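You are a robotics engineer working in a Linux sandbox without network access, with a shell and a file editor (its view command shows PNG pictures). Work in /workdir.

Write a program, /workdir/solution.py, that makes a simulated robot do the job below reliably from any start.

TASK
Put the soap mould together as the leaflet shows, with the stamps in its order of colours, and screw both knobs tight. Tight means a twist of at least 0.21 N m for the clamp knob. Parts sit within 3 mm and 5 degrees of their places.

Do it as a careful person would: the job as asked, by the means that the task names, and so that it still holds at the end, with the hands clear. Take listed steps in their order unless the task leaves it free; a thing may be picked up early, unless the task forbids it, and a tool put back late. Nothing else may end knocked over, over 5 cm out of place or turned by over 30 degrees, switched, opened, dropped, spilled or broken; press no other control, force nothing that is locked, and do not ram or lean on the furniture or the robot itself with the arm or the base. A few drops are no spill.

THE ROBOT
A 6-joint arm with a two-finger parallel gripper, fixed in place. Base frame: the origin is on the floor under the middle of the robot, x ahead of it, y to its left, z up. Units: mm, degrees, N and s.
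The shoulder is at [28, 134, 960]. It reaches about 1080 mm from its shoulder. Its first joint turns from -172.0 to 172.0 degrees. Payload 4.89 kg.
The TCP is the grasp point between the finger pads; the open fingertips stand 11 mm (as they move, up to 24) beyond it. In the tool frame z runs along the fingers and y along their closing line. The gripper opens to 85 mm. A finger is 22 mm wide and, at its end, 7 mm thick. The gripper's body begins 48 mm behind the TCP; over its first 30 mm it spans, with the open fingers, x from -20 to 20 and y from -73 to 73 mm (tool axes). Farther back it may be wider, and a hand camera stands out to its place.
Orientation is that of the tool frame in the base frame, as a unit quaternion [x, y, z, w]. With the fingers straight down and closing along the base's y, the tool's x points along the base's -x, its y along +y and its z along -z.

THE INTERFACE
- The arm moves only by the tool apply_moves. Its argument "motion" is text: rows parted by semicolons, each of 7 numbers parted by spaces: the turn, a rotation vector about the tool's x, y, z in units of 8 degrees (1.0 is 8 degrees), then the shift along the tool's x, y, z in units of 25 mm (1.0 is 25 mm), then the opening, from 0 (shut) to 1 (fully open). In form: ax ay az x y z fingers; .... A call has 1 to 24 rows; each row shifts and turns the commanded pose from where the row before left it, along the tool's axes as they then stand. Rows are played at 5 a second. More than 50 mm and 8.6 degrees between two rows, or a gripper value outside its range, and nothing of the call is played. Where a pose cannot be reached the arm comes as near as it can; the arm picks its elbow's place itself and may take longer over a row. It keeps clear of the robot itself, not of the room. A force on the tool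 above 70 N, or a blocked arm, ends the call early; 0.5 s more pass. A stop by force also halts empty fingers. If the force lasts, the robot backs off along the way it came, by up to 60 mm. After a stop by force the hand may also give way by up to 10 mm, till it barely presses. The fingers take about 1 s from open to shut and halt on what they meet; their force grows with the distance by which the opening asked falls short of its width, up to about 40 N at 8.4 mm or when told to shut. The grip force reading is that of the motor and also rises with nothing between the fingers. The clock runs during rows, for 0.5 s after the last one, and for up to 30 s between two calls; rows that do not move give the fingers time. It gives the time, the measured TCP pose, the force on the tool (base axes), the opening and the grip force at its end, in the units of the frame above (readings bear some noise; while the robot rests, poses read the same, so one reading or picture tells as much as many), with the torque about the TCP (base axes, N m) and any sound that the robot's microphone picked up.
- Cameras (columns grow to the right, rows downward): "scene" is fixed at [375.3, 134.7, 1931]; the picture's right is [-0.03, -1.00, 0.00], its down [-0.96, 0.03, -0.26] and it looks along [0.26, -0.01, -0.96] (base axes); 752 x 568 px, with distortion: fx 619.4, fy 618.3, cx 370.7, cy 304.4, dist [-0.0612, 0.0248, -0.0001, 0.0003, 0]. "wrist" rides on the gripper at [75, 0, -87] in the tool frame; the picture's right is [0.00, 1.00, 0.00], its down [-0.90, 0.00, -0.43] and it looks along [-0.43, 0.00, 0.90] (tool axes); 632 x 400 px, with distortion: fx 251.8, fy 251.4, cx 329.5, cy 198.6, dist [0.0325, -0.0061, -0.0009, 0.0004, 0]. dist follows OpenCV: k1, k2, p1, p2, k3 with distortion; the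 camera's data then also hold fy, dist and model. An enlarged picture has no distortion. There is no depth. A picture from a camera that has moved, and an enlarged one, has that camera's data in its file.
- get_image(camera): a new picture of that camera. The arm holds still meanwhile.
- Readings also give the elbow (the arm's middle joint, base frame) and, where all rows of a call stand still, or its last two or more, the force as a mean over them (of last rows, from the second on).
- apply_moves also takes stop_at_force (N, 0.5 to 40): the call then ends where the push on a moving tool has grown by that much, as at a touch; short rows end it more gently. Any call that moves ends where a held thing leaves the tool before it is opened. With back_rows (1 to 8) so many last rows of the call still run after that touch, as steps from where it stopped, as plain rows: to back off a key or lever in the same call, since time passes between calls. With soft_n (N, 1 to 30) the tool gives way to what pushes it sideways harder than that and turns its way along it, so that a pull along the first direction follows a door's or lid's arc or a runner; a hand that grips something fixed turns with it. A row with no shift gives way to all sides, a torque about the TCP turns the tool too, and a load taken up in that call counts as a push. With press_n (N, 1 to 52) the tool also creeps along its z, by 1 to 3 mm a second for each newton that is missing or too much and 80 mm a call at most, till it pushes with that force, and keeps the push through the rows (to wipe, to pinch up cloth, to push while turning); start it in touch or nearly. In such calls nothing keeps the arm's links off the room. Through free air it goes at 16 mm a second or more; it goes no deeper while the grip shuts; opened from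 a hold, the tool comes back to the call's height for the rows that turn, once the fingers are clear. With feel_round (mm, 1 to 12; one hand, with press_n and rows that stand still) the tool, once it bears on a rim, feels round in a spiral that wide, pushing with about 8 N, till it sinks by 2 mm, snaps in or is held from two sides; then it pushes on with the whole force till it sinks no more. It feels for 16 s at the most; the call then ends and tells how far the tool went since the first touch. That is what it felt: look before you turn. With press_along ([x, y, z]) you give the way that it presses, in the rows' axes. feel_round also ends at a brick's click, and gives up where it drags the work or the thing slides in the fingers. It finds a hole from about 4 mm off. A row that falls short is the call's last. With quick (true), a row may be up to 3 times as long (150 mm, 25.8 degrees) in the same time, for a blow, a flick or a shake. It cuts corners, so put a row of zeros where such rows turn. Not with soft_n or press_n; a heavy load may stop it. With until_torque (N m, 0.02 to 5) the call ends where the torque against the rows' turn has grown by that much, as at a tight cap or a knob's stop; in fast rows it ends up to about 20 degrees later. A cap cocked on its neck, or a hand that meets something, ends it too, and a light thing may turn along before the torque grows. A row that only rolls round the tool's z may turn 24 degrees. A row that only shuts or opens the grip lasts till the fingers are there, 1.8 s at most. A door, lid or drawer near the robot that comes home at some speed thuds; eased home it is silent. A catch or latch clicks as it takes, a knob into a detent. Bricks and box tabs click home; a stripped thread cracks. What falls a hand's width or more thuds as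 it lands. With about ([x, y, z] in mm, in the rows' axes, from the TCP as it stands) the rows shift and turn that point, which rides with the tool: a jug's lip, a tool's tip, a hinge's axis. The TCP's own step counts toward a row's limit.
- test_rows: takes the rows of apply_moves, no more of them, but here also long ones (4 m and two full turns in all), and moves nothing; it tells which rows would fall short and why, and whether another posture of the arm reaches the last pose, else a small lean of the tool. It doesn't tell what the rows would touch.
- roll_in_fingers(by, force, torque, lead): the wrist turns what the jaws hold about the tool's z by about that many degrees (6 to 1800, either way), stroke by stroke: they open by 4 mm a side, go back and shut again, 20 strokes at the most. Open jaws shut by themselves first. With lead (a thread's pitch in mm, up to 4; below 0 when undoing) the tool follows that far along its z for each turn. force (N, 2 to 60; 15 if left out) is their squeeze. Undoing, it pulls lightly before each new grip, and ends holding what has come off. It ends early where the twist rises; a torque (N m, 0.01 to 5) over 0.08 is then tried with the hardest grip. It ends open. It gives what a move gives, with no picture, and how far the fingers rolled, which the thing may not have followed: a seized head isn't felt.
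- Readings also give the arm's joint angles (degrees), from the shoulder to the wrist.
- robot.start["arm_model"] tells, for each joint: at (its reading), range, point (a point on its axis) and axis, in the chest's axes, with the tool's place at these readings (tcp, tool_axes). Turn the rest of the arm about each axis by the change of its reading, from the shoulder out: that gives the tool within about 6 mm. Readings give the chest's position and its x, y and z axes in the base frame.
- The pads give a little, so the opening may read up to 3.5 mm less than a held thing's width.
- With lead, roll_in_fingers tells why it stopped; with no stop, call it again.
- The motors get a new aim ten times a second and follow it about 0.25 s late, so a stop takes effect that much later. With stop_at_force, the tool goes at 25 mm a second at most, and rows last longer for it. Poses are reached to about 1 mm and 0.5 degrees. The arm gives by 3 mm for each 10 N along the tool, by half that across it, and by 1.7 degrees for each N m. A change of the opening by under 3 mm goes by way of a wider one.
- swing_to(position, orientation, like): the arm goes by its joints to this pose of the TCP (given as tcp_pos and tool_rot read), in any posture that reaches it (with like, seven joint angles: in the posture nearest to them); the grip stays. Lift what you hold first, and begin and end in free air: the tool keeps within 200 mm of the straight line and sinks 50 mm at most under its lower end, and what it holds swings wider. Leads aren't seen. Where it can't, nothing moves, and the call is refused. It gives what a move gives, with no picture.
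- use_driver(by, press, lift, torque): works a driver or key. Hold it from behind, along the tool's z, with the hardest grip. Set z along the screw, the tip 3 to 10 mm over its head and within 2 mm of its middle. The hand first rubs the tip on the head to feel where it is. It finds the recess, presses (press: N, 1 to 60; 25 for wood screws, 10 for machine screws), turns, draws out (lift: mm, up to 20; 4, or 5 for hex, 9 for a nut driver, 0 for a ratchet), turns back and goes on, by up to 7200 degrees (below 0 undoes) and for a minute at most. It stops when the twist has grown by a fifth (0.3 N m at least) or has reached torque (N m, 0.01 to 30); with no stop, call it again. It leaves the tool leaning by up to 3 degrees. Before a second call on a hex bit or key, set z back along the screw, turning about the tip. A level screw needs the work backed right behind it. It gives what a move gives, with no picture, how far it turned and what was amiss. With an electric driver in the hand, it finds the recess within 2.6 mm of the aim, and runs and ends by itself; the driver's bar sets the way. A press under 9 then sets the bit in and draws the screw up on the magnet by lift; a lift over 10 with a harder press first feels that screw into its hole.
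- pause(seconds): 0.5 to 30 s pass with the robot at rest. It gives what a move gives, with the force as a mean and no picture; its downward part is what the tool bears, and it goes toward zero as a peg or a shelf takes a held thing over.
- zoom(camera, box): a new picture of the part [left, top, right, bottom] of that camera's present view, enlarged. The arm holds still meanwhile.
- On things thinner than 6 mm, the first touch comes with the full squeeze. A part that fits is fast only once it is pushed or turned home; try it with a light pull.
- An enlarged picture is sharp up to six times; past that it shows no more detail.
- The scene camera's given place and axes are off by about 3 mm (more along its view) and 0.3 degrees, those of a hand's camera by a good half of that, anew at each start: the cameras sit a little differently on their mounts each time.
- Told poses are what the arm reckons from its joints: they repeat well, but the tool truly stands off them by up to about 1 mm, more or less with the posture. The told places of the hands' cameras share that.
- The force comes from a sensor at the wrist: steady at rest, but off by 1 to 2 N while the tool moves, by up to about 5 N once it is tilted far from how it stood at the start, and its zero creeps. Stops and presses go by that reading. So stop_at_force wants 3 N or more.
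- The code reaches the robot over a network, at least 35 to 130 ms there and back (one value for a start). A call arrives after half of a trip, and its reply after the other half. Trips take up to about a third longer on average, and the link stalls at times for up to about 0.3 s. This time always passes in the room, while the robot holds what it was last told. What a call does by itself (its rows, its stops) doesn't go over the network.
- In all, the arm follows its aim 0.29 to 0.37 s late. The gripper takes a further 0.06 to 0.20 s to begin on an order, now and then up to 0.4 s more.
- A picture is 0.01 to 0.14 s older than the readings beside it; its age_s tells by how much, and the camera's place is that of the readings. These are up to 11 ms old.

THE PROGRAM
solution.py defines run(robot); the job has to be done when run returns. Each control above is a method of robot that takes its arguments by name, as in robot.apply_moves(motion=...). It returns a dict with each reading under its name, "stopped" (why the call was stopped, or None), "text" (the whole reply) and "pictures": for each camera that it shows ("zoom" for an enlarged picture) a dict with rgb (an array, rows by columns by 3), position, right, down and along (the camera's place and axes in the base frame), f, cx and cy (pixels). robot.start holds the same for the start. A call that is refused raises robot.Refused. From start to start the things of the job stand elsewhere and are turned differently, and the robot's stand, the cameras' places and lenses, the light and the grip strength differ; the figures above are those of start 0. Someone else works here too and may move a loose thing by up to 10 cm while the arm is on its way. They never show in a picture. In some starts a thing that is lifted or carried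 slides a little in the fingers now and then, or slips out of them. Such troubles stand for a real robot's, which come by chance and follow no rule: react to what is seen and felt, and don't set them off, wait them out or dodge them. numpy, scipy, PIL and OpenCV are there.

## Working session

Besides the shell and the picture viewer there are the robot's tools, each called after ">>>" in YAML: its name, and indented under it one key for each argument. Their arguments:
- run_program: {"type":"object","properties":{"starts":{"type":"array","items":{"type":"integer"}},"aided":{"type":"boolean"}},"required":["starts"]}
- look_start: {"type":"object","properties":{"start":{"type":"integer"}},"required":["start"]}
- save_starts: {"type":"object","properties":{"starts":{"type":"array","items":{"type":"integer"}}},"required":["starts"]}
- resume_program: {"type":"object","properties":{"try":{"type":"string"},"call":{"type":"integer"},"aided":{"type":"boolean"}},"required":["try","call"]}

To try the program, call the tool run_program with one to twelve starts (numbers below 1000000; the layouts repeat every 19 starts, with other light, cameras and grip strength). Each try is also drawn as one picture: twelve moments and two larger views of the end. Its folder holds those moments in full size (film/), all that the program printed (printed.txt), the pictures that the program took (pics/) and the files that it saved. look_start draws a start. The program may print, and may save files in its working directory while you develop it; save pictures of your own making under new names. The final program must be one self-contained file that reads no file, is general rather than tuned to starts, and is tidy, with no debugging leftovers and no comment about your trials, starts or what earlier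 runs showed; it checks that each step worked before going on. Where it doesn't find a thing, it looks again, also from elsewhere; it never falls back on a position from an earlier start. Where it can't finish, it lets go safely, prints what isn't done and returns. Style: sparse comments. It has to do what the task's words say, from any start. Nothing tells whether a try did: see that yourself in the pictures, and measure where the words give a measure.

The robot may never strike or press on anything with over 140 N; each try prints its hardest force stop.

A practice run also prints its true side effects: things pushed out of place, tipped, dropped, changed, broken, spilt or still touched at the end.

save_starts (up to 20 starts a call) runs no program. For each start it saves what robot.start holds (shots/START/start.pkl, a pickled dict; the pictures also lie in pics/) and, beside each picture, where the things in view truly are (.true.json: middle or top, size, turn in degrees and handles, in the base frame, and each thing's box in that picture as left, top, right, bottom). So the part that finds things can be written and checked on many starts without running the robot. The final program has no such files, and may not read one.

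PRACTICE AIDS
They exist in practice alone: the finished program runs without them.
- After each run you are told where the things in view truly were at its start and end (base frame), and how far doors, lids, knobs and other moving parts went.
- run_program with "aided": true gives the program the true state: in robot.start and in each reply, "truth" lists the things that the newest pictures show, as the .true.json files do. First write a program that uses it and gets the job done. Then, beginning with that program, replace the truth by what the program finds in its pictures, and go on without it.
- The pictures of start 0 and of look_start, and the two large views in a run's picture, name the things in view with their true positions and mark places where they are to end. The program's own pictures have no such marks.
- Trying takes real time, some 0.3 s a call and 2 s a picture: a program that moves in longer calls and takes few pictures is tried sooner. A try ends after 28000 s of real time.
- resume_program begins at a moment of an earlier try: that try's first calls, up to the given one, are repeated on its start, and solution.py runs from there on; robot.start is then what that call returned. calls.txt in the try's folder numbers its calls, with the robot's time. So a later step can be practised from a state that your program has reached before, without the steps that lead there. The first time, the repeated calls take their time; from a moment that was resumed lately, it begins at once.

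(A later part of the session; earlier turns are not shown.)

View /workdir/v/s1.png

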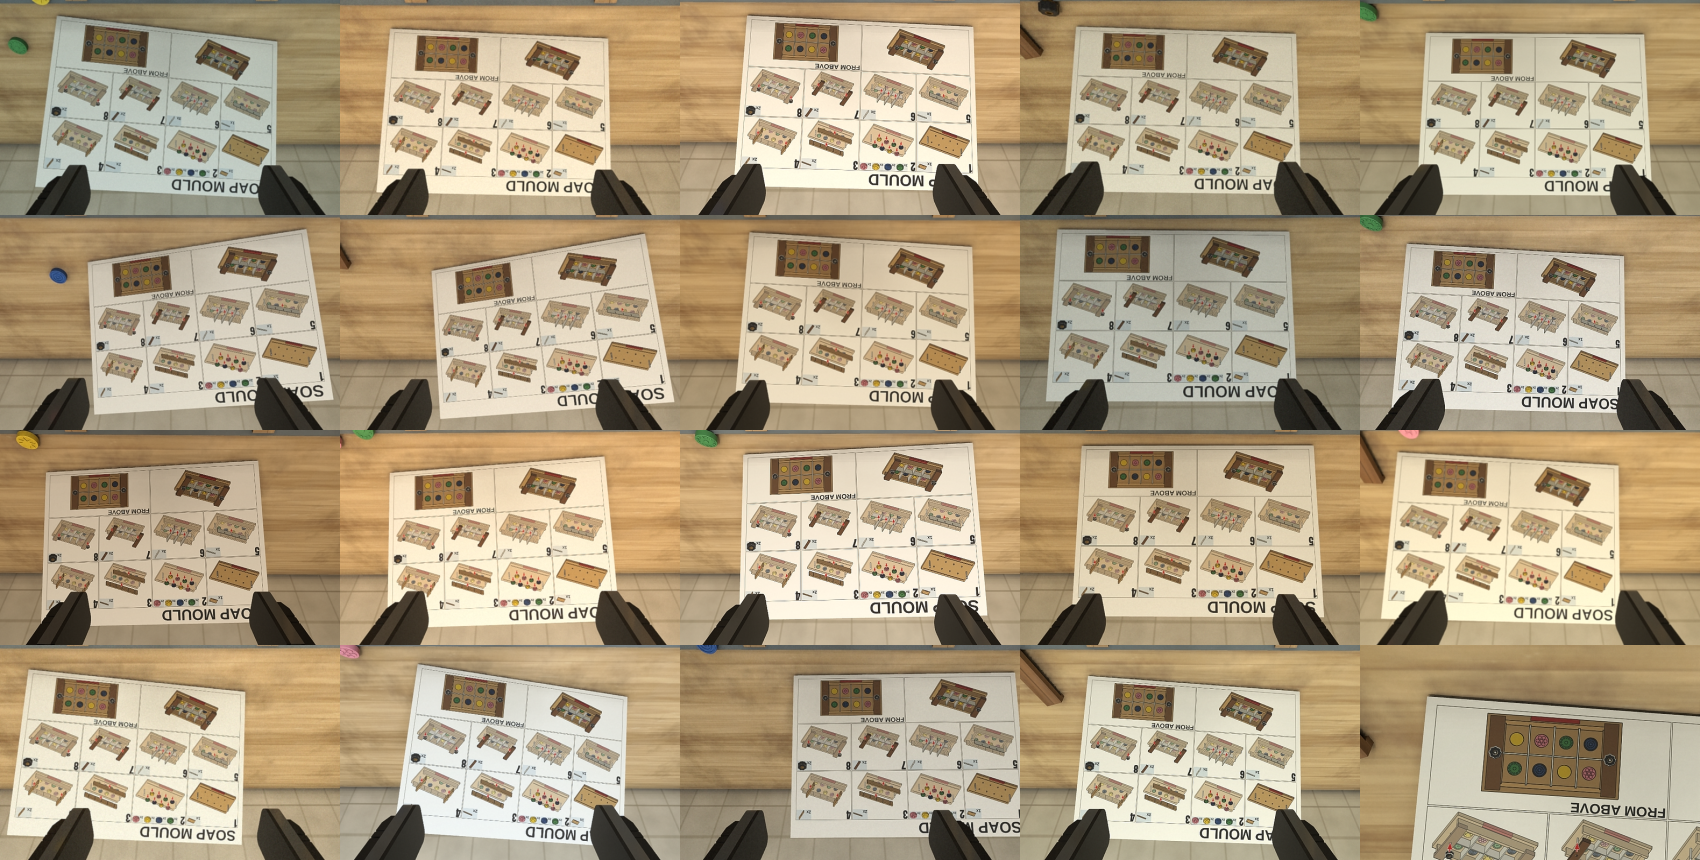

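```bash
cd /workdir; ls; wc -l src/*.py dev/*.py; cat dev/build.py
```

```text
dev
pics
py
runs
shots
solution.py
src
start0
v
   146 src/a_geometry.py
   141 src/b_kit.py
   145 src/c_arm.py
   236 src/d_vision.py
   102 src/e_bench.py
    57 src/f_find.py
    43 src/h_job.py
     6 dev/build.py
    11 dev/collect.py
    19 dev/e1.py
    31 dev/e2.py
    25 dev/e3.py
    20 dev/e4.py
    17 dev/e5.py
     6 dev/e6.py
    49 dev/ex_head.py
    52 dev/exh.py
    25 dev/exi.py
    25 dev/ld.py
   870 dev/lib.py
    19 dev/m1.py
    34 dev/m2.py
    57 dev/meas.py
    29 dev/vw.py
  2165 total
import sys,glob
src=''.join(open(f).read() for f in sorted(glob.glob('/workdir/src/*.py')))
open('/workdir/dev/lib.py','w').write(src)
for h in sys.argv[1:]: src+='\n\n'+open('/workdir/dev/'+h+'.py').read()
open('/workdir/solution.py','w').write(src.rstrip()+'\n')
compile(src,'solution','exec')
```

```bash
cd /workdir; cat src/a_geometry.py src/b_kit.py src/c_arm.py
```

```text
"""Assembles the soap mould from its leaflet. Units: mm, degrees, N; poses are 4 x 4 matrices."""
import functools
import itertools

import cv2
import numpy as np
from scipy import ndimage
from scipy.spatial.transform import Rotation

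X, Y, Z = np.eye(3)


class Trouble(Exception):
    """A step went wrong in a way that a new look and a new try may mend."""


# ---------------------------------------------------------------- poses

def unit(v):
    return v / (np.linalg.norm(v, axis=-1, keepdims=True) + 1e-12)


def pose(rotation, position):
    T = np.eye(4)
    T[:3, :3], T[:3, 3] = rotation, position
    return T


def shift(x=0.0, y=0.0, z=0.0):
    return pose(np.eye(3), (x, y, z))


def turn(axis, degrees):
    return pose(cv2.Rodrigues(np.radians(degrees) * np.asarray(axis, float))[0], 0)


def twist(step):
    """The pose of a shift and a rotation vector in degrees."""
    return shift(*step[:3]) @ turn(step[3:], 1)


def inv(T):
    return pose(T[:3, :3].T, -T[:3, :3].T @ T[:3, 3])


def carry(T, points):
    return np.asarray(points, float) @ T[:3, :3].T + T[:3, 3]


def gap(A, B):
    """Shift and rotation vector from A to B, in A's axes."""
    D = inv(A) @ B
    return np.r_[D[:3, 3], Rotation.from_matrix(D[:3, :3]).as_rotvec(degrees=True)]


def apart(A, B):
    step = gap(A, B)
    return np.linalg.norm(step[:3]), np.linalg.norm(step[3:])


def angle(u, v):
    return np.degrees(np.arccos(np.clip(unit(u) @ unit(v), -1, 1)))


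def bearing(v):
    return np.degrees(np.arctan2(v[1], v[0]))


def swing(u, v):
    """The shortest turn that takes direction u to v."""
    axis = np.cross(u, v)
    return turn(unit(axis) if np.linalg.norm(axis) > 1e-9 else X, angle(u, v))


def about(point, T):
    return shift(*point) @ T @ shift(*-np.asarray(point, float))


def raised(T, height):
    return shift(z=height) @ T


def downward(position, heading, pitch=0.0):
    """A tool pose with the fingers down and the camera's side toward the heading."""
    return shift(*position) @ turn(Z, heading) @ turn(X, 180) @ turn(Y, pitch)


class Solid:
    """A box, or a cylinder round its own z."""

    def __init__(self, T, half, disc=False):
        self.T, self.half, self.disc = T, np.asarray(half, float), disc

    def moved(self, T):
        return Solid(T @ self.T, self.half, self.disc)

    def distance(self, points):
        local = np.abs((points - self.T[:3, 3]) @ self.T[:3, :3])
        if self.disc:
            over = np.stack([np.hypot(local[..., 0], local[..., 1]), local[..., 2]], -1) - self.half[1:]
        else:
            over = local - self.half
        return np.sqrt((np.maximum(over, 0) ** 2).sum(-1)) + np.minimum(over.max(-1), 0)

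    def hides(self, eye, points, grow=0.0):
        start = (eye - self.T[:3, 3]) @ self.T[:3, :3]
        way = (points - eye) @ self.T[:3, :3] + 1e-9
        half = self.half * ((0.85, 0.85, 1) if self.disc else 1) + grow
        a, b = (-half - start) / way, (half - start) / way
        enter, leave = np.minimum(a, b).max(-1), np.maximum(a, b).min(-1)
        return (enter < leave) & (enter < 1) & (leave > 0)

    def skin(self, spacing):
        """Points all over the surface."""
        axes = [np.linspace(-h, h, int(np.ceil(2 * h / spacing)) + 1) for h in self.half]
        grid = np.stack(np.meshgrid(*axes, indexing="ij"), -1).reshape(-1, 3)
        grid = grid[(np.abs(grid) >= self.half - 1e-6).any(1)]
        if self.disc:
            grid[:, :2] *= np.minimum(1, self.half[0] / (np.hypot(*grid[:, :2].T) + 1e-9))[:, None]
        return carry(self.T, grid)


def block(xs, ys, zs, disc=False):
    low, high = np.sort([xs, ys, zs], axis=1).T
    return Solid(shift(*(low + high) / 2), (high - low) / 2, disc)


class Obstacles:
    def __init__(self, solids):
        self.solids = solids
        self.poses, self.halves = np.array([s.T for s in solids]), np.array([s.half for s in solids])

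    def room(self, points, radii=0.0):
        """The least distance to some balls, counted up to 30 mm."""
        middle = (points.min(0) + points.max(0)) / 2
        spread = (np.linalg.norm(points - middle, axis=1) + radii).max()
        local = np.einsum("ni,nij->nj", middle - self.poses[:, :3, 3], self.poses[:, :3, :3])
        bounds = np.linalg.norm(np.maximum(np.abs(local) - self.halves, 0), axis=1) - spread
        least = 30.0
        for index in np.argsort(bounds):
            if bounds[index] > least or least < -3:
                break
            least = min(least, (self.solids[index].distance(points) - radii).min())
        return least


# ---------------------------------------------------------------- the kit
# The mould's frame lies in the middle of the base's top face, x pointing away from the red mark.
# A part's frame lies in its middle, x along its length, z up as it is fitted, slots toward +y.

MAT, TABLE = -18.0, -27.0
MAT_X, MAT_Y = (-238.0, 118.0), (-449.0, 449.0)
TABLE_X, TABLE_Y = (-275.0, 575.0), (-660.0, 660.0)
WALL_TOP = 40.0
STUD_Y, STUD_TOP = 139.0, 68.5
BENCH_HEIGHT = 740.0
COLOURS = ("green", "blue", "yellow", "pink")


def edge(a, b, normal_1, normal_2, spacing=4.0):
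    """Rows of point, direction and the normals of the two faces that meet there."""
    a, b = np.asarray(a, float), np.asarray(b, float)
    length = np.linalg.norm(b - a)
    margin = min(1.5, 0.3 * length) / length
    share = np.linspace(margin, 1 - margin, max(3, int(length / spacing)))[:, None]
    return np.hstack([a + share * (b - a), np.tile(np.r_[unit(b - a), normal_1, normal_2], (len(share), 1))])


def ring(centre, radius, face, count=36, wall=True, lobes=0.0):
    turns = np.arange(count) * 2 * np.pi / count

    def rim(t):
        return (radius - lobes * (1 - np.cos(8 * t)))[:, None] * np.c_[np.cos(t), np.sin(t), 0 * t]

    along = unit(rim(turns + 1e-3) - rim(turns - 1e-3))
    faces = np.tile(face, (count, 1))
    return np.hstack([centre + rim(turns), along, faces, np.cross(along, Z) if wall else faces])


def marking(xs, ys, spacing=4.0):
    corners = [(xs[i], ys[j], 0) for i, j in ((0, 0), (1, 0), (1, 1), (0, 1))]
    return [edge(a, b, Z, Z, spacing) for a, b in zip(corners, corners[1:] + corners[:1])]


def prism(outline, depth, axes=(X, Y, Z)):
    """The edges of a counter-clockwise outline drawn out along the third axis."""
    u, v, w = axes
    corners = [a * u + b * v for a, b in outline]
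    lines = []
    for a, b, c in zip(corners, corners[1:] + corners[:1], corners[2:] + corners[:2]):
        normal, following = unit(np.cross(b - a, w)), unit(np.cross(c - b, w))
        for face in (w, -w):
            lines.append(edge(a + face * depth / 2, b + face * depth / 2, face, normal))
        if np.cross(normal, following) @ w > 0:
            lines.append(edge(b - w * depth / 2, b + w * depth / 2, normal, following))
    return lines


def slotted(length, width, slots, depth, flipped=False):
    """A rectangle with slots, given as (place, width), in its upper side."""
    outline = [(-length / 2, -width / 2), (length / 2, -width / 2), (length / 2, width / 2)]
    for place, size in sorted(slots, reverse=True):
        outline += [(place + size / 2, width / 2), (place + size / 2, width / 2 - depth),
                    (place - size / 2, width / 2 - depth), (place - size / 2, width / 2)]
    outline.append((-length / 2, width / 2))
    return [(-a, -b) for a, b in outline] if flipped else outline


class Shape:
    def __init__(self, name, size, lines, material, twins=(), disc=False, slots=()):
        self.name, self.size, self.material = name, np.array(size, float), material
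        self.edges = np.vstack(lines)
        self.line = np.concatenate([[i] * len(rows) for i, rows in enumerate(lines)])
        self.twins = [np.eye(4)] + list(twins)  # turns that leave it the same
        self.disc, self.slots = disc, slots
        self.solid = Solid(np.eye(4), self.size / 2, disc)


def wall(name, size, slots):
    lines = prism(slotted(size[0], size[1], slots, 4), size[2])
    return Shape(name, size, lines, "wood", [turn(Y, 180)], slots=[place for place, _ in slots])


def divider(name, length, places, from_below):
    outline = slotted(length, 40, [(place, 4.5) for place in places], 20, from_below)
    return Shape(name, (length, 4, 40), prism(outline, 4, (X, Z, -Y)), "white", [turn(Z, 180)], slots=places)


def clamp_bar():
    lines = prism(slotted(185.4, 19.5, [(0, 169.5)], 7.5, True), 36, (X, Z, -Y))
    lines += [ring(9.75 * Z, 4.85, Z, 20, False), ring(-2.25 * Z, 4.85, -Z, 20, False)]
    return Shape("clamp bar", (185.4, 36, 19.5), lines, "brown", [turn(Z, 180)])


def stamp(colour):
    lines = [ring(4.5 * Z, 17, Z, 48), ring(-6 * Z, 17, -Z, 48)]
    return Shape(colour + " stamp", (34, 34, 12), lines, colour, disc=True)


def knob():
    lines = [ring(9 * Z, 6.05, Z, 24, False), ring(9 * Z, 4.3, Z, 24, False),
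             ring(7.8 * Z, 15.9, Z, 64, False, 0.85), ring(-9 * Z, 15.9, -Z, 64, True, 0.85)]
    return Shape("knob", (32, 32, 18), lines, "black", disc=True)


def mould_base():
    lines = marking((-97.9, 97.9), (-164.8, 164.8), 8) + marking((-97.9, -87.9), (-59.4, 59.4))[:3]
    for x in (-78, 78):
        lines += marking((x - 6.1, x + 6.1), (-155.6, 155.6), 8)
    lines += [ring((x, y, 6.45), 3, Z, 16, False) for x, y in PEGS]
    lines += [ring((0, y, STUD_TOP), 3, Z, 16, False) for y in (-STUD_Y, STUD_Y)]
    base = Shape("base", (196, 330, 18), lines, "wood")
    base.solid = block((-98, 98), (-165, 165), (MAT, 0))
    return base


def leaflet_pose(x, y, yaw):
    """The leaflet standing with the middle of its foot at x, y; its own x runs to the right, its y up."""
    return shift(x, y, TABLE) @ turn(Z, yaw - 90) @ turn(X, 59) @ shift(y=148.5)


PEGS = [(x, y) for x in (37, -37) for y in (90, 30, -30, -90)]  # in the leaflet's reading order
SIDE = wall("mould side", (309.4, 12, 45), [(-123, 10.5), (-60, 4.5), (0, 4.5), (60, 4.5), (123, 10.5)])
END = wall("mould end", (151, 10, 40), [(0, 4.5)])
LONG = divider("long divider", 243, (-60, 0, 60), False)
SHORT = divider("short divider", 151, (0,), True)
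BAR, KNOB, BASE = clamp_bar(), knob(), mould_base()
STAMPS = {colour: stamp(colour) for colour in COLOURS}
LEAFLET = Shape("leaflet", (420, 297, 2), marking((-210, 210), (-148.5, 148.5), 10), "white")
LEAFLET_ROOM = block((-290, 290), (-150, 170), (-200, 35)).moved(leaflet_pose(150, 0, 0))  # where the leaflet may stand
KIT = {SIDE: 2, END: 2, LONG: 1, SHORT: 3, BAR: 2, KNOB: 2, **{shape: 2 for shape in STAMPS.values()}}


def fixtures():
    """What stands fast, in the mould's frame."""
    solids = [block(TABLE_X, TABLE_Y, (TABLE - 60, TABLE)), block(MAT_X, MAT_Y, (TABLE - 5, MAT)), BASE.solid,
              block((TABLE_X[1] + 10, 800), (-800, 800), (-800, 1500))]
    for sign in (-1, 1):
        solids.append(block((-1500, 800), (sign * 672, sign * 900), (-800, 1500)))
        solids.append(block((-4, 4), (sign * STUD_Y - 4, sign * STUD_Y + 4), (0, STUD_TOP), True))
        solids += [block((x * 74, x * 111), (sign * 140, sign * 178), (MAT, MAT + 10)) for x in (-1, 1)]
    solids += [block((x - 3.5, x + 3.5), (y - 3.5, y + 3.5), (0, 6.5), True) for x, y in PEGS]
    for x, (y, slot) in itertools.product((-105, -15), zip((215, 259, 302, 341, 380, 419), (5.5, 5.5) + (2.5,) * 4)):
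        solids += [block((x - 8, x + 8), (y + s * slot, y + s * (slot + 7)), (MAT, MAT + 13)) for s in (-1, 1)]
    return solids


# ---------------------------------------------------------------- the arm

FULL_OPEN = 85.0
ROLL_LIMIT = 167.0
CAMERA_PITCH = 25.5
CAMERA = shift(75, 0, -87) @ turn(Y, -CAMERA_PITCH) @ turn(Z, 90)


def tip_length(opening):
    """How far the fingertips stand beyond the TCP."""
    return np.sqrt(57.5 ** 2 - (opening / 2 - 5.7) ** 2) - 33


def finger_solids(opening):
    tip, inner = tip_length(opening), opening / 2
    solids = [block((-20, 20), (-38, 38), (-100, -62))]
    for s in (-1, 1):
        solids += [block((-11, 11), (s * inner, s * (inner + 7.5)), (tip - 18, tip)),
                   block((-11, 11), (s * inner, s * (inner + 14)), (tip - 37, tip - 18)),
                   block((-16, 16), (s * inner, s * (inner + 32)), (tip - 55, tip - 37)),
                   block((-20, 20), (s * 8, s * max(inner + 33, 54)), (-64, tip - 55)),
                   block((-14, 14), (s * 30, s * 75), (-96, -56))]
    return solids


@functools.lru_cache(None)
def hand_balls(opening):
    """The fingers and the rest of the hand, each as points and radii in the tool's frame."""
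    solids = finger_solids(opening)
    fingers = np.vstack([solid.skin(5) for solid in solids if solid.half[0] < 12])
    links = np.vstack([solid.skin(12) for solid in solids if solid.half[0] >= 12])
    balls = np.array([(0, 0, -105, 45), (0, 0, -140, 45), (0, 0, -175, 45), (81, 0, -100, 26), (55, 0, -118, 17),
                      (-48, 0, -95, 24), (-48, 0, -118, 24)], float)
    return (fingers, 0.0), (links, 2.0), (balls[:, :3], balls[:, 3])


class Arm:
    UPPER, FORE, OFFSET, WRIST, TOOL = 425.0, 392.0, 134.0, 100.0, 242.0

    def __init__(self, robot):
        self.robot = robot
        self.origin = np.add(robot.start["chest position"], robot.start["arm_model"]["point"][0])
        self.opening = FULL_OPEN
        self.read(robot.start)
        self.aim = self.T

    def read(self, reply):
        self.reply = reply
        self.T = pose(Rotation.from_quat(reply["tool_rot"]).as_matrix(), reply["tcp_pos"])
        self.force = np.array(reply.get("mean force", reply["contact_force"]))
        self.width = reply["gripper_width"]
        return reply

    def posture(self, T):
        """The last joint's angle and the links as balls, or None if T is out of reach."""
        z = T[:3, 2]
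        wrist = T[:3, 3] - self.TOOL * z
        offset = wrist - self.origin
        if np.hypot(*offset[:2]) < 260:
            return None
        pan = np.arctan2(offset[1], offset[0]) - np.arcsin(self.OFFSET / np.hypot(*offset[:2]))
        ahead, left = np.array([np.cos(pan), np.sin(pan), 0]), np.array([-np.sin(pan), np.cos(pan), 0])
        if abs(z @ left) > 0.9:
            return None
        outward = unit(np.cross(z, left))
        knuckle = wrist - self.WRIST * outward
        span = knuckle - self.OFFSET * left - self.origin
        length = np.linalg.norm(span)
        if not 190 < length < self.UPPER + self.FORE - 8:
            return None
        lift = np.arctan2(span @ ahead, span[2]) - np.arccos(
            (self.UPPER ** 2 + length ** 2 - self.FORE ** 2) / (2 * self.UPPER * length))
        elbow = self.origin + self.UPPER * (np.sin(lift) * ahead + np.cos(lift) * Z)
        roll = np.degrees(np.arctan2(z @ np.cross(-outward, T[:3, 0]), -outward @ T[:3, 0]))
        links = [(wrist + 60 * z, wrist - 30 * z, 3, 48), (wrist, knuckle - 30 * outward, 3, 48),
                 (knuckle, self.origin + span - 30 * left, 4, 50), (self.origin + span, elbow, 8, 48),
                 (elbow - 20 * left, elbow + 160 * left, 3, 68)]
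        return (roll, np.vstack([np.linspace(a, b, n) for a, b, n, _ in links]),
                np.concatenate([[r] * n for _, _, n, r in links]))

    def reaches(self, T):
        found = self.posture(T)
        return found is not None and abs(found[0]) < ROLL_LIMIT

    def between(self, A, B, stride=45.0, sweep=8.0):
        """Poses from A to B in a straight line, the wrist rolling the way that its joint allows."""
        tilt = swing(A[:3, 2], B[:3, 2])
        lean = gap(np.eye(4), tilt)[3:]
        roll = gap(pose((tilt @ A)[:3, :3], 0), pose(B[:3, :3], 0))[5]
        ends = self.posture(A), self.posture(B)
        if None not in ends:
            travel = ends[1][0] - ends[0][0]
            pan = bearing(B[:3, 3] - self.origin) - bearing(A[:3, 3] - self.origin)
            roll += 360 * round((travel - pan - roll) / 360)
        count = max(np.linalg.norm(B[:3, 3] - A[:3, 3]) / stride, (abs(roll) + np.linalg.norm(lean)) / sweep, 1)
        return [pose((turn(lean, s) @ A @ turn(Z, s * roll))[:3, :3], A[:3, 3] + s * (B[:3, 3] - A[:3, 3]))
                for s in np.linspace(0, 1, int(np.ceil(count)) + 1)[1:]]

    def play(self, poses, **options):
        """Moves through the poses, one row each. True if nothing ended the move early."""
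        for first in range(0, len(poses), 24):
            rows = []
            for T in poses[first:first + 24]:
                step = gap(self.aim, T)
                rows.append(" ".join("%.5f" % v for v in (*step[3:] / 8, *step[:3] / 25, self.opening / FULL_OPEN)))
                self.aim = T
            reply = self.read(self.robot.apply_moves(motion="; ".join(rows), **options))
            if reply["stopped"] or "out of reach" in reply["text"]:
                self.aim = self.T
                return False
        return True

    def move(self, *stops, stride=45.0, rest=0, **options):
        poses, last = [], self.aim
        for T in stops:
            if max(apart(last, T)) > 0.01:
                poses += poses[-1:] + self.between(last, T, stride)
            last = T
        return self.play((poses or [last]) + [last] * rest, **options)

    def travel(self, *stops, rest=0):
        """A move through free air; the reckoned aim is trimmed by the readings before and after it."""
        self.aim = self.aim @ twist(0.7 * gap(self.aim, self.T))
        return self.move(*stops, rest=rest)

    def settle(self, T, within=0.25):
        """Brings the tool as near to T as it will come. Each try starts higher, as small steps are ignored."""
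        self.travel(T, rest=1)
        for _ in range(3):
            error = gap(self.T, T)
            if np.hypot(*error[:2]) < within and abs(error[2]) < 1 and np.abs(error[3:]).max() < 0.2:
                break
            self.aim = self.T
            self.play([raised(T, 3), raised(T, 1.5), T, T])

    def set_fingers(self, opening):
        self.opening = float(np.clip(opening, 0, FULL_OPEN))
        self.play([self.aim])

    def still(self):
        """The force at rest."""
        self.play([self.aim] * 2)
        return self.force
```

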